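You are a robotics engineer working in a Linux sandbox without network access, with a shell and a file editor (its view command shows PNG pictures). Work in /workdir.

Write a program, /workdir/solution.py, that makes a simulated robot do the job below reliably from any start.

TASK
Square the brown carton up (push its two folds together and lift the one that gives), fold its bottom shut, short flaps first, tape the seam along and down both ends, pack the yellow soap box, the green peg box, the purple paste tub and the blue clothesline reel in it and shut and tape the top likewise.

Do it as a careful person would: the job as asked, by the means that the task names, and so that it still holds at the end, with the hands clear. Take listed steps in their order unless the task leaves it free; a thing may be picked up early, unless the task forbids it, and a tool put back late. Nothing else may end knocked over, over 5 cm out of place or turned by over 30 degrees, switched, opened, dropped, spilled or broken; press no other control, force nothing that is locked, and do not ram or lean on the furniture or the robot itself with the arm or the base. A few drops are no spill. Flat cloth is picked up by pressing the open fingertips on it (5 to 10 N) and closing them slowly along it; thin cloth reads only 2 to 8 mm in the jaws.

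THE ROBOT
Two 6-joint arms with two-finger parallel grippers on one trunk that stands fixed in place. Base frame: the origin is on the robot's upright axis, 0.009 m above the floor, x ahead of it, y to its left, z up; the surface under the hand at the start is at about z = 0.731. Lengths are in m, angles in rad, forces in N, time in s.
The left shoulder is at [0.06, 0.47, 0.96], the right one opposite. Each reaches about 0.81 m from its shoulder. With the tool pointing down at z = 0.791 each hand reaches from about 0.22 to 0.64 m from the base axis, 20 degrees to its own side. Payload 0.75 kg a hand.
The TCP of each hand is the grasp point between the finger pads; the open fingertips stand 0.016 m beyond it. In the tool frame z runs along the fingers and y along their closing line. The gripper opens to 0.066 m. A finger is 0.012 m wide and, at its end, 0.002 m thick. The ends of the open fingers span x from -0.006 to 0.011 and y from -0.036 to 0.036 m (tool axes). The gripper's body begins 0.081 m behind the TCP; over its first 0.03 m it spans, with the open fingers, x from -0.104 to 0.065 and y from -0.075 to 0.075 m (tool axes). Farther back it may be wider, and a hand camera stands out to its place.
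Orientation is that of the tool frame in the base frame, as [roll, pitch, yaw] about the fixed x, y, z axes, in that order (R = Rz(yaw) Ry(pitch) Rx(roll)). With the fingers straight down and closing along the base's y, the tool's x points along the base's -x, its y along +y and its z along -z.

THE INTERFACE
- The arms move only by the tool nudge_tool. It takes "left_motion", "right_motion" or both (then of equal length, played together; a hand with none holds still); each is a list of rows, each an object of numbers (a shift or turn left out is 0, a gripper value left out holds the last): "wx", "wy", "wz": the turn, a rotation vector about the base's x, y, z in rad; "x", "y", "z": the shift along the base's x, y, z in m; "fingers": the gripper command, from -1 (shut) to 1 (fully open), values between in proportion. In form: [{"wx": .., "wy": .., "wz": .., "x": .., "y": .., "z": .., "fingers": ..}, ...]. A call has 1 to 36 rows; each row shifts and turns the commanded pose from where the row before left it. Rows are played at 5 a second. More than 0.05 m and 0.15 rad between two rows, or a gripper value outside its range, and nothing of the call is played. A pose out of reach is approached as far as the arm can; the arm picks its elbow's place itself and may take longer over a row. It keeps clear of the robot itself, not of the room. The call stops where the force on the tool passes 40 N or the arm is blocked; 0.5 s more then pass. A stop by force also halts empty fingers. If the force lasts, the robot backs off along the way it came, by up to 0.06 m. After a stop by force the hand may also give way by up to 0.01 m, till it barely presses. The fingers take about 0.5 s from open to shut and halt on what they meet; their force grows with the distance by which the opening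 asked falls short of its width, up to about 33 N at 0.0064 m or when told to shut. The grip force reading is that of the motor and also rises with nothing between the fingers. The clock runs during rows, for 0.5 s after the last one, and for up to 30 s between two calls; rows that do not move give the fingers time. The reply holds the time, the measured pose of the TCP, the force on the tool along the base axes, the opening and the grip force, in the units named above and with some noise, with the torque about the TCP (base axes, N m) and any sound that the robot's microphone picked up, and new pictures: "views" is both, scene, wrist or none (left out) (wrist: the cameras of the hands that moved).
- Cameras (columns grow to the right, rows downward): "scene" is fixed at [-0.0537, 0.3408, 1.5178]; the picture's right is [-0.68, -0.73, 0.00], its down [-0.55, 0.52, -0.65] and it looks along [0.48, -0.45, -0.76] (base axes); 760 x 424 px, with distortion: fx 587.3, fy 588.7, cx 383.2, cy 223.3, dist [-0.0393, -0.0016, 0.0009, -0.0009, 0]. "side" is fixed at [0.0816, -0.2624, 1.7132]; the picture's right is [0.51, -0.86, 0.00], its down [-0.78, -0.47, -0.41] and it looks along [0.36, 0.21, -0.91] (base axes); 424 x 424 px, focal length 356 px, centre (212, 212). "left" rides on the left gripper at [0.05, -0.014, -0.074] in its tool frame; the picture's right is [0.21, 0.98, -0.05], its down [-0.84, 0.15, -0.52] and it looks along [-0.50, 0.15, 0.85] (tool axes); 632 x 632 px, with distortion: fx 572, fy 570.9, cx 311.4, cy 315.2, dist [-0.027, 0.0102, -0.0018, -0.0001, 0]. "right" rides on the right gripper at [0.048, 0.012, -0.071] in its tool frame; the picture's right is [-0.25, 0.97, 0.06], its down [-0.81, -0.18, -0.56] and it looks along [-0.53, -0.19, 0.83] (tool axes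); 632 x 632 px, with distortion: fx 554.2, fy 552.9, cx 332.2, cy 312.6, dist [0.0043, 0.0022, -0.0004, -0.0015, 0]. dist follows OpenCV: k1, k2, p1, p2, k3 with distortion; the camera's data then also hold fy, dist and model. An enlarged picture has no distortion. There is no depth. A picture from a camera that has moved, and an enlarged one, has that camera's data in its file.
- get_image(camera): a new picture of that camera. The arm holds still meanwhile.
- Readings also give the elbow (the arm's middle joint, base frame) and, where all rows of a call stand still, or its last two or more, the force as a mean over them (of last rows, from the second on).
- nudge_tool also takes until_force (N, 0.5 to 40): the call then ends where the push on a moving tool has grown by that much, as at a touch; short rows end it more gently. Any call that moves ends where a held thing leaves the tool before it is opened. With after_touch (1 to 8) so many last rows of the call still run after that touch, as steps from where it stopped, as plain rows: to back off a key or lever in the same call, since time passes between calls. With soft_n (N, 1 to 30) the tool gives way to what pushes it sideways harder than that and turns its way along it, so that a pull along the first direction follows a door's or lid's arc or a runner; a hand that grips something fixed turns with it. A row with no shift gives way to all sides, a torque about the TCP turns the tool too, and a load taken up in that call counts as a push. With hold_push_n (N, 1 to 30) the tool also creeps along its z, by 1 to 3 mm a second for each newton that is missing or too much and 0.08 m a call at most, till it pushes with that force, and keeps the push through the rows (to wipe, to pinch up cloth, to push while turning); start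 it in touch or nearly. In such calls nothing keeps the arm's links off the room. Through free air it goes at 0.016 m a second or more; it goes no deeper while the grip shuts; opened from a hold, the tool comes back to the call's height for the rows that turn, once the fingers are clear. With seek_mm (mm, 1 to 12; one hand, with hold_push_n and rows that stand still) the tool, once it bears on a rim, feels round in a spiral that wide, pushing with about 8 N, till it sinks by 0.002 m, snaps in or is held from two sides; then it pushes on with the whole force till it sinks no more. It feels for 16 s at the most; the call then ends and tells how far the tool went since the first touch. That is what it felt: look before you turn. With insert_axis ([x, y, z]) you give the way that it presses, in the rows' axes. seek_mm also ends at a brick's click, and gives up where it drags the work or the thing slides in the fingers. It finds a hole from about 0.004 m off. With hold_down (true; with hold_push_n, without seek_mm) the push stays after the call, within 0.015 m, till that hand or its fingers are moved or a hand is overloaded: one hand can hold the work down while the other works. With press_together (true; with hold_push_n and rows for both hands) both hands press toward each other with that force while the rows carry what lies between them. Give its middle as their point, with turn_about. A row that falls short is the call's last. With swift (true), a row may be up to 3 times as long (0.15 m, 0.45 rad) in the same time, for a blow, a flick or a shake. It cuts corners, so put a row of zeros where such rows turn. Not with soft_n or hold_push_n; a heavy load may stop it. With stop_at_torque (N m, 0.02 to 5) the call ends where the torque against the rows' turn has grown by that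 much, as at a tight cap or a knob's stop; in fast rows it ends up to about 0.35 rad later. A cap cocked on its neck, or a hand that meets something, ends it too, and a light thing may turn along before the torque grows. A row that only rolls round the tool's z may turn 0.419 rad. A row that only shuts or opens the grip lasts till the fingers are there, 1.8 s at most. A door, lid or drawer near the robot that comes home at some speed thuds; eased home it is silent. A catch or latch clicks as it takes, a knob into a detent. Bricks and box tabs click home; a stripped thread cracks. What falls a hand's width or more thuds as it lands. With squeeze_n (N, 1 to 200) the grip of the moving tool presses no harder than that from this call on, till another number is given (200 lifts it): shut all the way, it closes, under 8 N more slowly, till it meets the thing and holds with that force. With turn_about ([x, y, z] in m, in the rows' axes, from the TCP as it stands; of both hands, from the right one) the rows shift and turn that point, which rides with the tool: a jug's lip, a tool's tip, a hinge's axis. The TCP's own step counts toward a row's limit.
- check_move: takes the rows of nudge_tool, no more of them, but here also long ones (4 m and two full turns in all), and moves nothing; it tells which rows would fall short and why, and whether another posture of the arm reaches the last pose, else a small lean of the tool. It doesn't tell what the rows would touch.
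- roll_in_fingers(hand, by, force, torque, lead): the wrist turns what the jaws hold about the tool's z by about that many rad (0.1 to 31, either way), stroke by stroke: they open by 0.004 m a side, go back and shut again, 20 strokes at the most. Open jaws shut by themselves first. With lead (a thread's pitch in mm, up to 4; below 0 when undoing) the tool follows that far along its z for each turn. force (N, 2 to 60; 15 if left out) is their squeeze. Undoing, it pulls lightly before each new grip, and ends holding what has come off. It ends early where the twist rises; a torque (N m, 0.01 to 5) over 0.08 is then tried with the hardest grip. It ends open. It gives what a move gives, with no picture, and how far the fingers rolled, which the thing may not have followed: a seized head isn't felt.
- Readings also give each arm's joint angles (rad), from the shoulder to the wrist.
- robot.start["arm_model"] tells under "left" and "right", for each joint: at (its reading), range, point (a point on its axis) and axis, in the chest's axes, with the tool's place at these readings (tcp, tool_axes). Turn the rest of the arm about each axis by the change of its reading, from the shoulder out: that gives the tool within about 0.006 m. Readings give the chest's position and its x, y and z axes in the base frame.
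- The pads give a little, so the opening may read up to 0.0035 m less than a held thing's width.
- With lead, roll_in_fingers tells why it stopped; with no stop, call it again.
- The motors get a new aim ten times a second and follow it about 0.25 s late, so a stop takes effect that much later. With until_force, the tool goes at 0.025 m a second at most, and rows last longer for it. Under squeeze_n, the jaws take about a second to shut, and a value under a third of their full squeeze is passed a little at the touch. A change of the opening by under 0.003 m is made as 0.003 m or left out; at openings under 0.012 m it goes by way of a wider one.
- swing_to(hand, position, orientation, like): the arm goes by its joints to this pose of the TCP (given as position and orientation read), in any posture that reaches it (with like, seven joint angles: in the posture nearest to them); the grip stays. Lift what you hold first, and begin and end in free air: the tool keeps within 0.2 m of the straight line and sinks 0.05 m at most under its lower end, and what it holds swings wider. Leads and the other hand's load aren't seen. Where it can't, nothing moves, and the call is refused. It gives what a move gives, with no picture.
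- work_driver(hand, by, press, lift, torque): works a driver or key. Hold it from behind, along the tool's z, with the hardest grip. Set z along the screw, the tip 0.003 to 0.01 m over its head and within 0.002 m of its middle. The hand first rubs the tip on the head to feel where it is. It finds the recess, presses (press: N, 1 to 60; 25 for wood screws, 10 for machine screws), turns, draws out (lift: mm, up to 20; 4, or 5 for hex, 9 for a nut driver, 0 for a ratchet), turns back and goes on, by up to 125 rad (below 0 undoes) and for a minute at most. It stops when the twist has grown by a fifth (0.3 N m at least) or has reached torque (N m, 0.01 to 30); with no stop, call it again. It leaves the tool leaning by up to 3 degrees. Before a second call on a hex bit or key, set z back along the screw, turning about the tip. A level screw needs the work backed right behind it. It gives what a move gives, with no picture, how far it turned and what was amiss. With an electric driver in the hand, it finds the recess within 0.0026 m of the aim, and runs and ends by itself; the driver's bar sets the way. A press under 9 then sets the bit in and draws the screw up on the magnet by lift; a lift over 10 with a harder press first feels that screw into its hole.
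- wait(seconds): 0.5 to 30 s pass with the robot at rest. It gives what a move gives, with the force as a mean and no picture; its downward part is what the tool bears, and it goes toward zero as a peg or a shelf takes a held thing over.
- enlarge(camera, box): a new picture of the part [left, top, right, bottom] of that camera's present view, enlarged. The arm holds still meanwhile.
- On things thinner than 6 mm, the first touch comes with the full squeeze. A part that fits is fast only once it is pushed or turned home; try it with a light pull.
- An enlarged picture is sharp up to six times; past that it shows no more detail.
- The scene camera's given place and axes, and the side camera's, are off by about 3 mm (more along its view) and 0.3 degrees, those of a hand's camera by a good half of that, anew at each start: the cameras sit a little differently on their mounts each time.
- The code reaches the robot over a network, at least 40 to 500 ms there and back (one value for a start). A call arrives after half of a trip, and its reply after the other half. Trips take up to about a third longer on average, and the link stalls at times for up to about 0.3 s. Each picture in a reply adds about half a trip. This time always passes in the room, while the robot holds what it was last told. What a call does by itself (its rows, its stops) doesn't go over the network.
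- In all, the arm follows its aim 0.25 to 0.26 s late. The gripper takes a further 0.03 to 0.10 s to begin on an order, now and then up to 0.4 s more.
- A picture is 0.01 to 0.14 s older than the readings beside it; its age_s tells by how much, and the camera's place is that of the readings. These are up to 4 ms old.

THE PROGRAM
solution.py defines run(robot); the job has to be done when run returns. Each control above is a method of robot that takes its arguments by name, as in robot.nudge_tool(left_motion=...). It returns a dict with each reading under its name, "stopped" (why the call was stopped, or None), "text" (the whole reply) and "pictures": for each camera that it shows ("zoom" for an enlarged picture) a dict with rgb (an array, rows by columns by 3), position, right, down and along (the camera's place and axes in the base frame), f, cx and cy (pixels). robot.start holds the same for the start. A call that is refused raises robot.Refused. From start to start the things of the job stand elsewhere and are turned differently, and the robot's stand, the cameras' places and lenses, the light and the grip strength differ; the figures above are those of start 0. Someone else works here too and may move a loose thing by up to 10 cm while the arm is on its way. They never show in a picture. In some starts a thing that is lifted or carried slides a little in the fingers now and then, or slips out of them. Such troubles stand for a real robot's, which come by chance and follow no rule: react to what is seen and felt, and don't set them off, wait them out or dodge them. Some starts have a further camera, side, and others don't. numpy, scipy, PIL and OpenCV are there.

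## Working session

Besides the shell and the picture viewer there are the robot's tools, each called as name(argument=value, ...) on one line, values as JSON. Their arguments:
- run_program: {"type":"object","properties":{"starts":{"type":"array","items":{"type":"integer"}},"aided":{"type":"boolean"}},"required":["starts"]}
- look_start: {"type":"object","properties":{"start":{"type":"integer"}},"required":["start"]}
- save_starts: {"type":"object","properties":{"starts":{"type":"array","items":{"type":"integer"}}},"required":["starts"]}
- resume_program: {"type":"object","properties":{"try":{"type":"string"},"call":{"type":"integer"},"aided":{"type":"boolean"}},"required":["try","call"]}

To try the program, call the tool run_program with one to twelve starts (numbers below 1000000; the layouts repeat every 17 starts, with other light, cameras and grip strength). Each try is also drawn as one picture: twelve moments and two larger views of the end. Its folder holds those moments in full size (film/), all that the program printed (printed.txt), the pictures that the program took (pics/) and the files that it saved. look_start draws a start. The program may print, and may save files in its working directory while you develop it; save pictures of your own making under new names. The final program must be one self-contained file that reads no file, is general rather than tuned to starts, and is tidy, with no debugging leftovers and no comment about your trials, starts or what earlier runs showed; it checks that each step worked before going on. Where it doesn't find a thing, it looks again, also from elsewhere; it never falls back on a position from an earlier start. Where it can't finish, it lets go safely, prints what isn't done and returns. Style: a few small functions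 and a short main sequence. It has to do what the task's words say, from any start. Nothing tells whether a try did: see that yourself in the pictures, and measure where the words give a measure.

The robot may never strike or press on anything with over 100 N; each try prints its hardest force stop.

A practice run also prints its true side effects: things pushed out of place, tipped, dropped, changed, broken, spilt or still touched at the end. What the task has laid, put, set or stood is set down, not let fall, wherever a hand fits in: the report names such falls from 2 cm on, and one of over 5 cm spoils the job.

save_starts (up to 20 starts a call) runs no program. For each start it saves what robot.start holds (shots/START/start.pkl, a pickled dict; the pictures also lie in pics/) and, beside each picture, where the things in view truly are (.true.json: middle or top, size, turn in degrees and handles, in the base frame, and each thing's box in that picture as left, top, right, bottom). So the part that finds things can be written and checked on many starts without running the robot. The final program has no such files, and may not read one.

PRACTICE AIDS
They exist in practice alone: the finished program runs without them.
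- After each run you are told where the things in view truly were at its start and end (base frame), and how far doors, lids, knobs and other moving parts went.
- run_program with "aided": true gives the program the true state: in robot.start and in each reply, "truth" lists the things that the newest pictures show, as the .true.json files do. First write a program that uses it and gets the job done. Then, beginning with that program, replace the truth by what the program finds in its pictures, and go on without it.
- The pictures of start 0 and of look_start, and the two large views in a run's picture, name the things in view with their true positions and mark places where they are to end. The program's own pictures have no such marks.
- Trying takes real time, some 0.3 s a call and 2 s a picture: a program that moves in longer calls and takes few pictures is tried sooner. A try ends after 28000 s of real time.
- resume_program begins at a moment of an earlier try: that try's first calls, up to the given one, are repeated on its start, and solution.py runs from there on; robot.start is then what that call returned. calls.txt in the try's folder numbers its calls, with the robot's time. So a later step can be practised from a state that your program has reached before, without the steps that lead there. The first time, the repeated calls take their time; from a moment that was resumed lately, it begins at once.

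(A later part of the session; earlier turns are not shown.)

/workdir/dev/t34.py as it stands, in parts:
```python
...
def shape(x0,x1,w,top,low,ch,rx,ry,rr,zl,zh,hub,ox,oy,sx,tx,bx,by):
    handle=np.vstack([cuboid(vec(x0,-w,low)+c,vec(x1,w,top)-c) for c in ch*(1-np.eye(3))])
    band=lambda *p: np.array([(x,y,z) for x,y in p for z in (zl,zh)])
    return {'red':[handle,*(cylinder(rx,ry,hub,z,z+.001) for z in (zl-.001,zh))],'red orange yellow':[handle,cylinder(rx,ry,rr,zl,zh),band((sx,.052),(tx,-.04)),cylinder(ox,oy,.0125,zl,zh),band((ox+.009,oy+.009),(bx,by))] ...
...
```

View /tmp/g1.png

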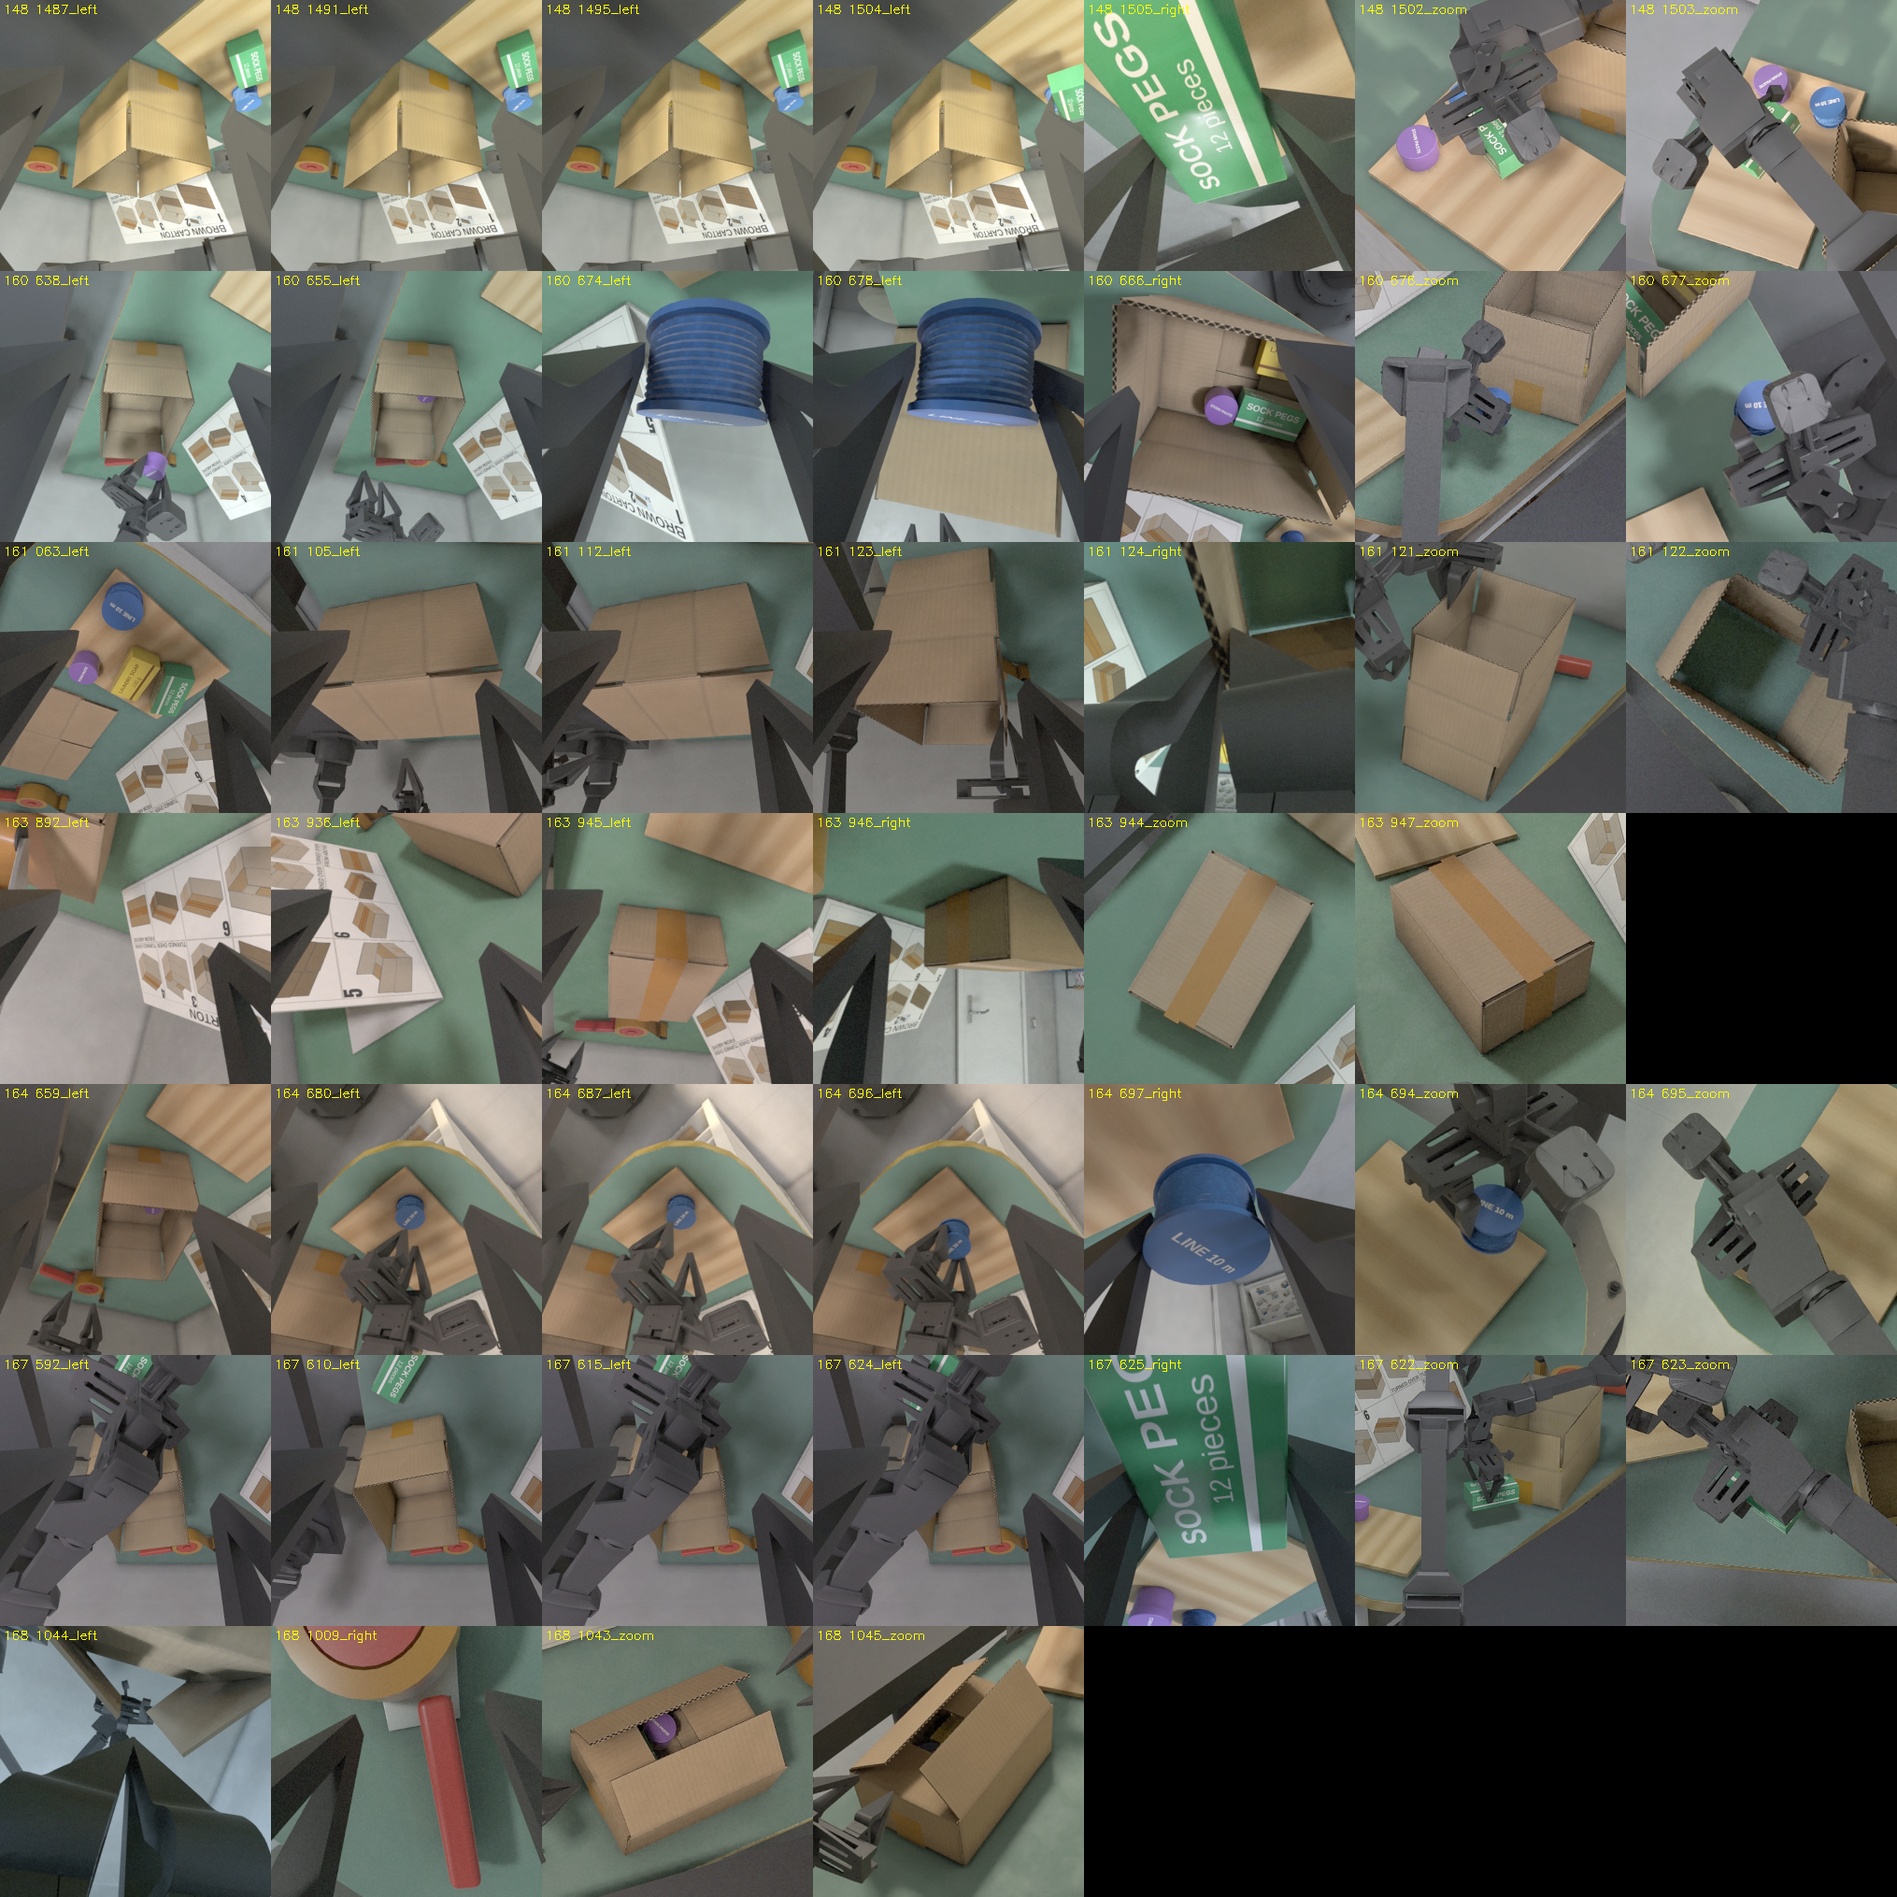

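```bash
cd /workdir; python3 - <<'E'
import os,cv2,numpy as np
rows=[]
for r in (148,160,161,163,164,167,168):
    P=f'runs/142_start{r}/pics'
    fs=sorted([f for f in os.listdir(P) if f.endswith('.png')],key=lambda f:int(f.split('_')[0]))
    pick=[]
    for f in fs[::-1]:
        h=cv2.cvtColor(cv2.blur(cv2.imread(P+'/'+f),(5,5)),cv2.COLOR_BGR2HSV)
        ok=(h[...,1]>110)&(h[...,2]>25)
        if (ok&(h[...,0]>104)&(h[...,0]<120)).sum()>150 and (ok&(h[...,0]>126)&(h[...,0]<155)).sum()>300:
            pick.append(f)
            if len(pick)==6: break
    ims=[]
    for f in pick[::-1]:
        i=cv2.imread(P+'/'+f); h,w=i.shape[:2]; i=i[:,(w-h)//2:(w-h)//2+h]
        i=(255*(cv2.resize(i,(250,250),interpolation=cv2.INTER_AREA)/255)**.6).astype(np.uint8)
        cv2.putText(i,f'{r} {f[:-4]}',(3,14),0,.45,(0,255,255),1); ims.append(i)
    while len(ims)<6: ims.append(np.zeros((250,250,3),np.uint8))
    rows.append(np.hstack(ims))
cv2.imwrite('/tmp/g2.jpg',np.vstack(rows),[1,82])
E
cmp solution.py runs/142_start169/solution.py && echo "solution.py is the file that ran"
```

```text
solution.py is the file that ran
```

View /tmp/g2.jpg

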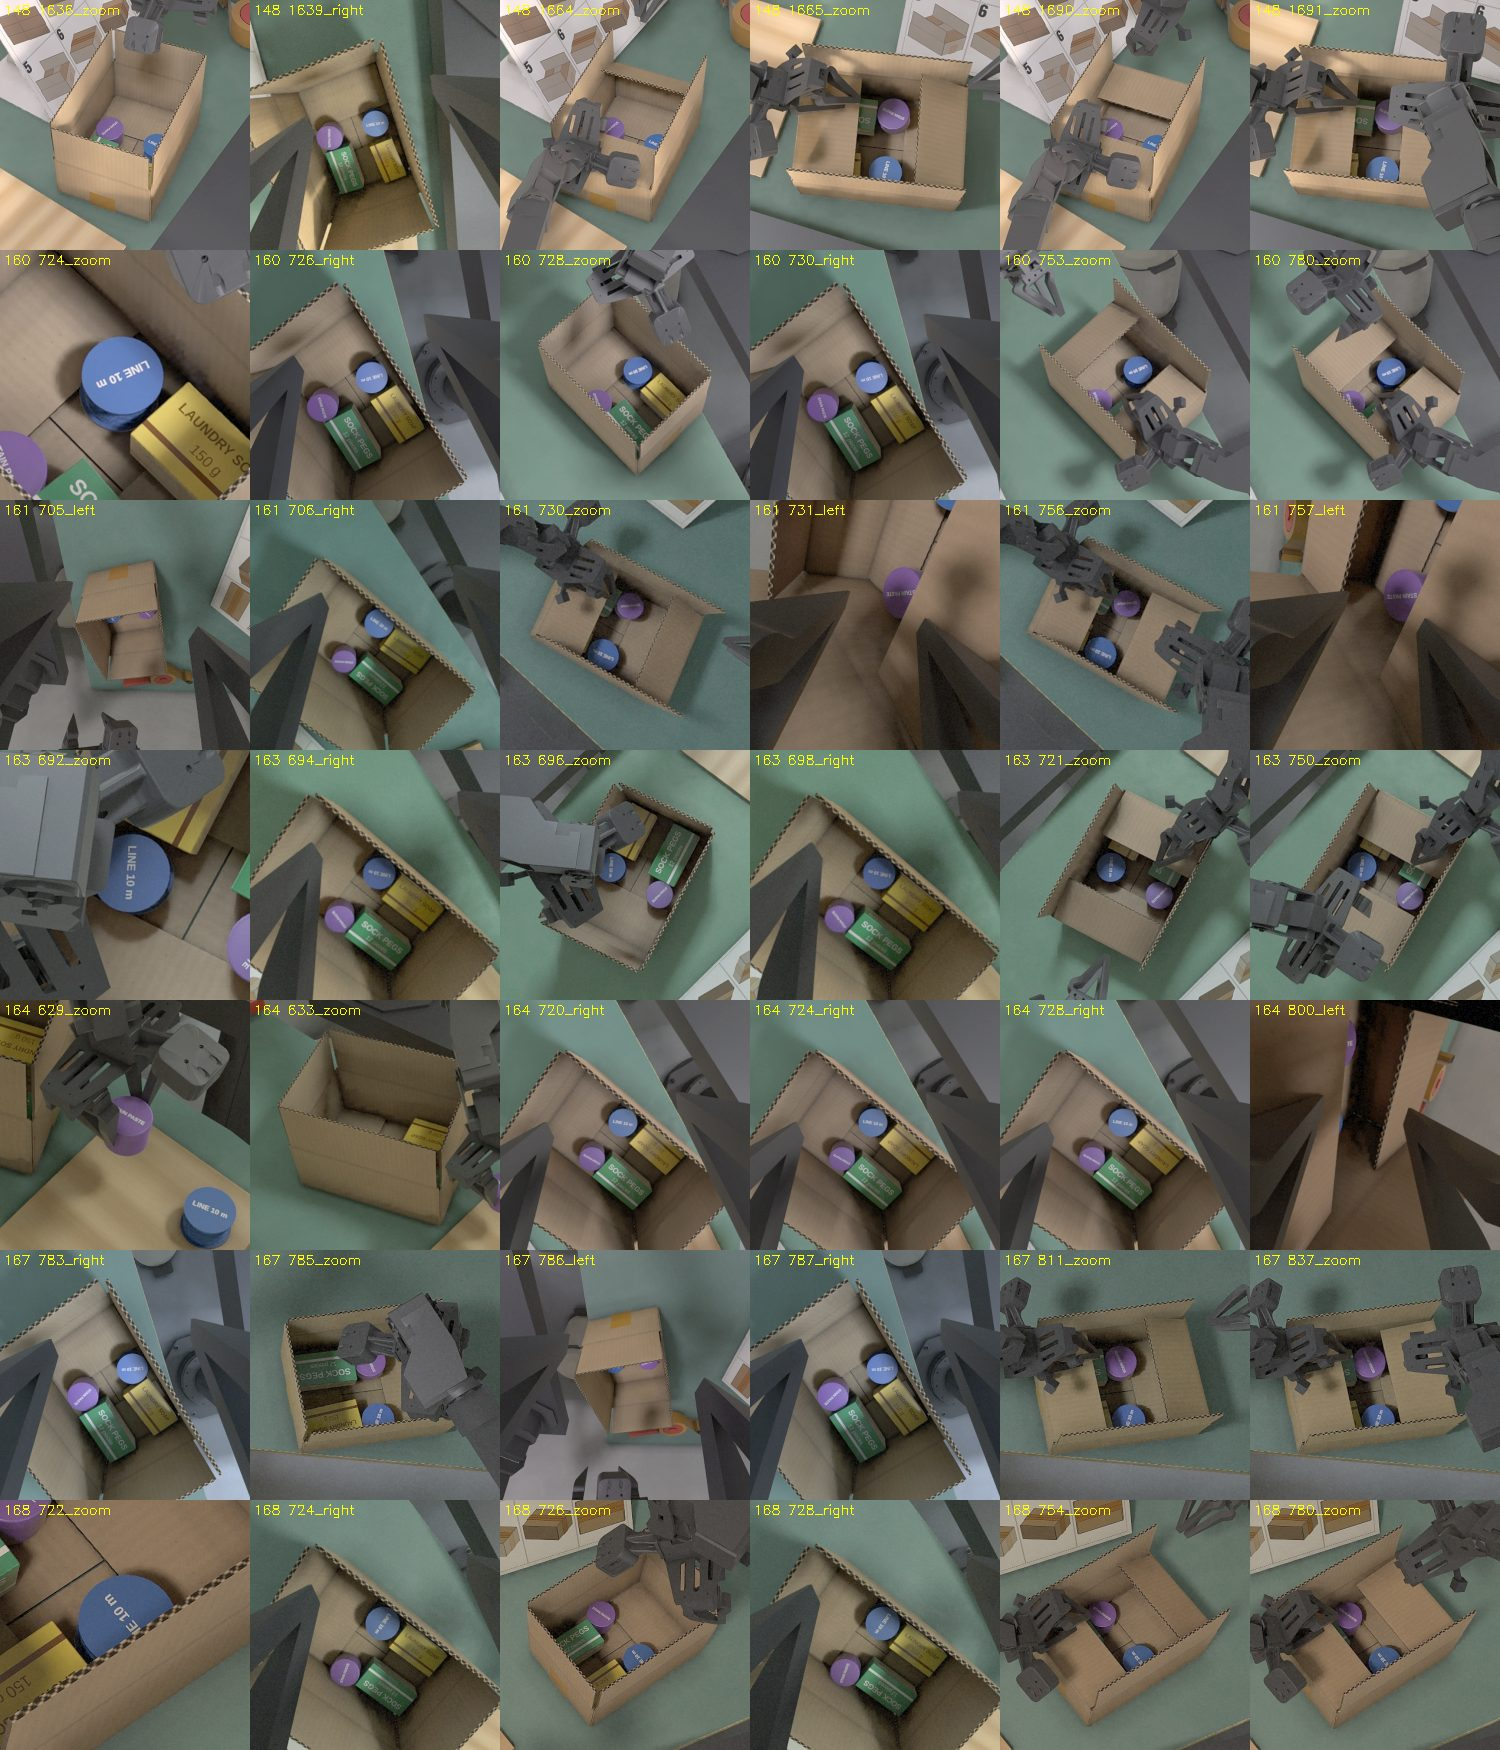

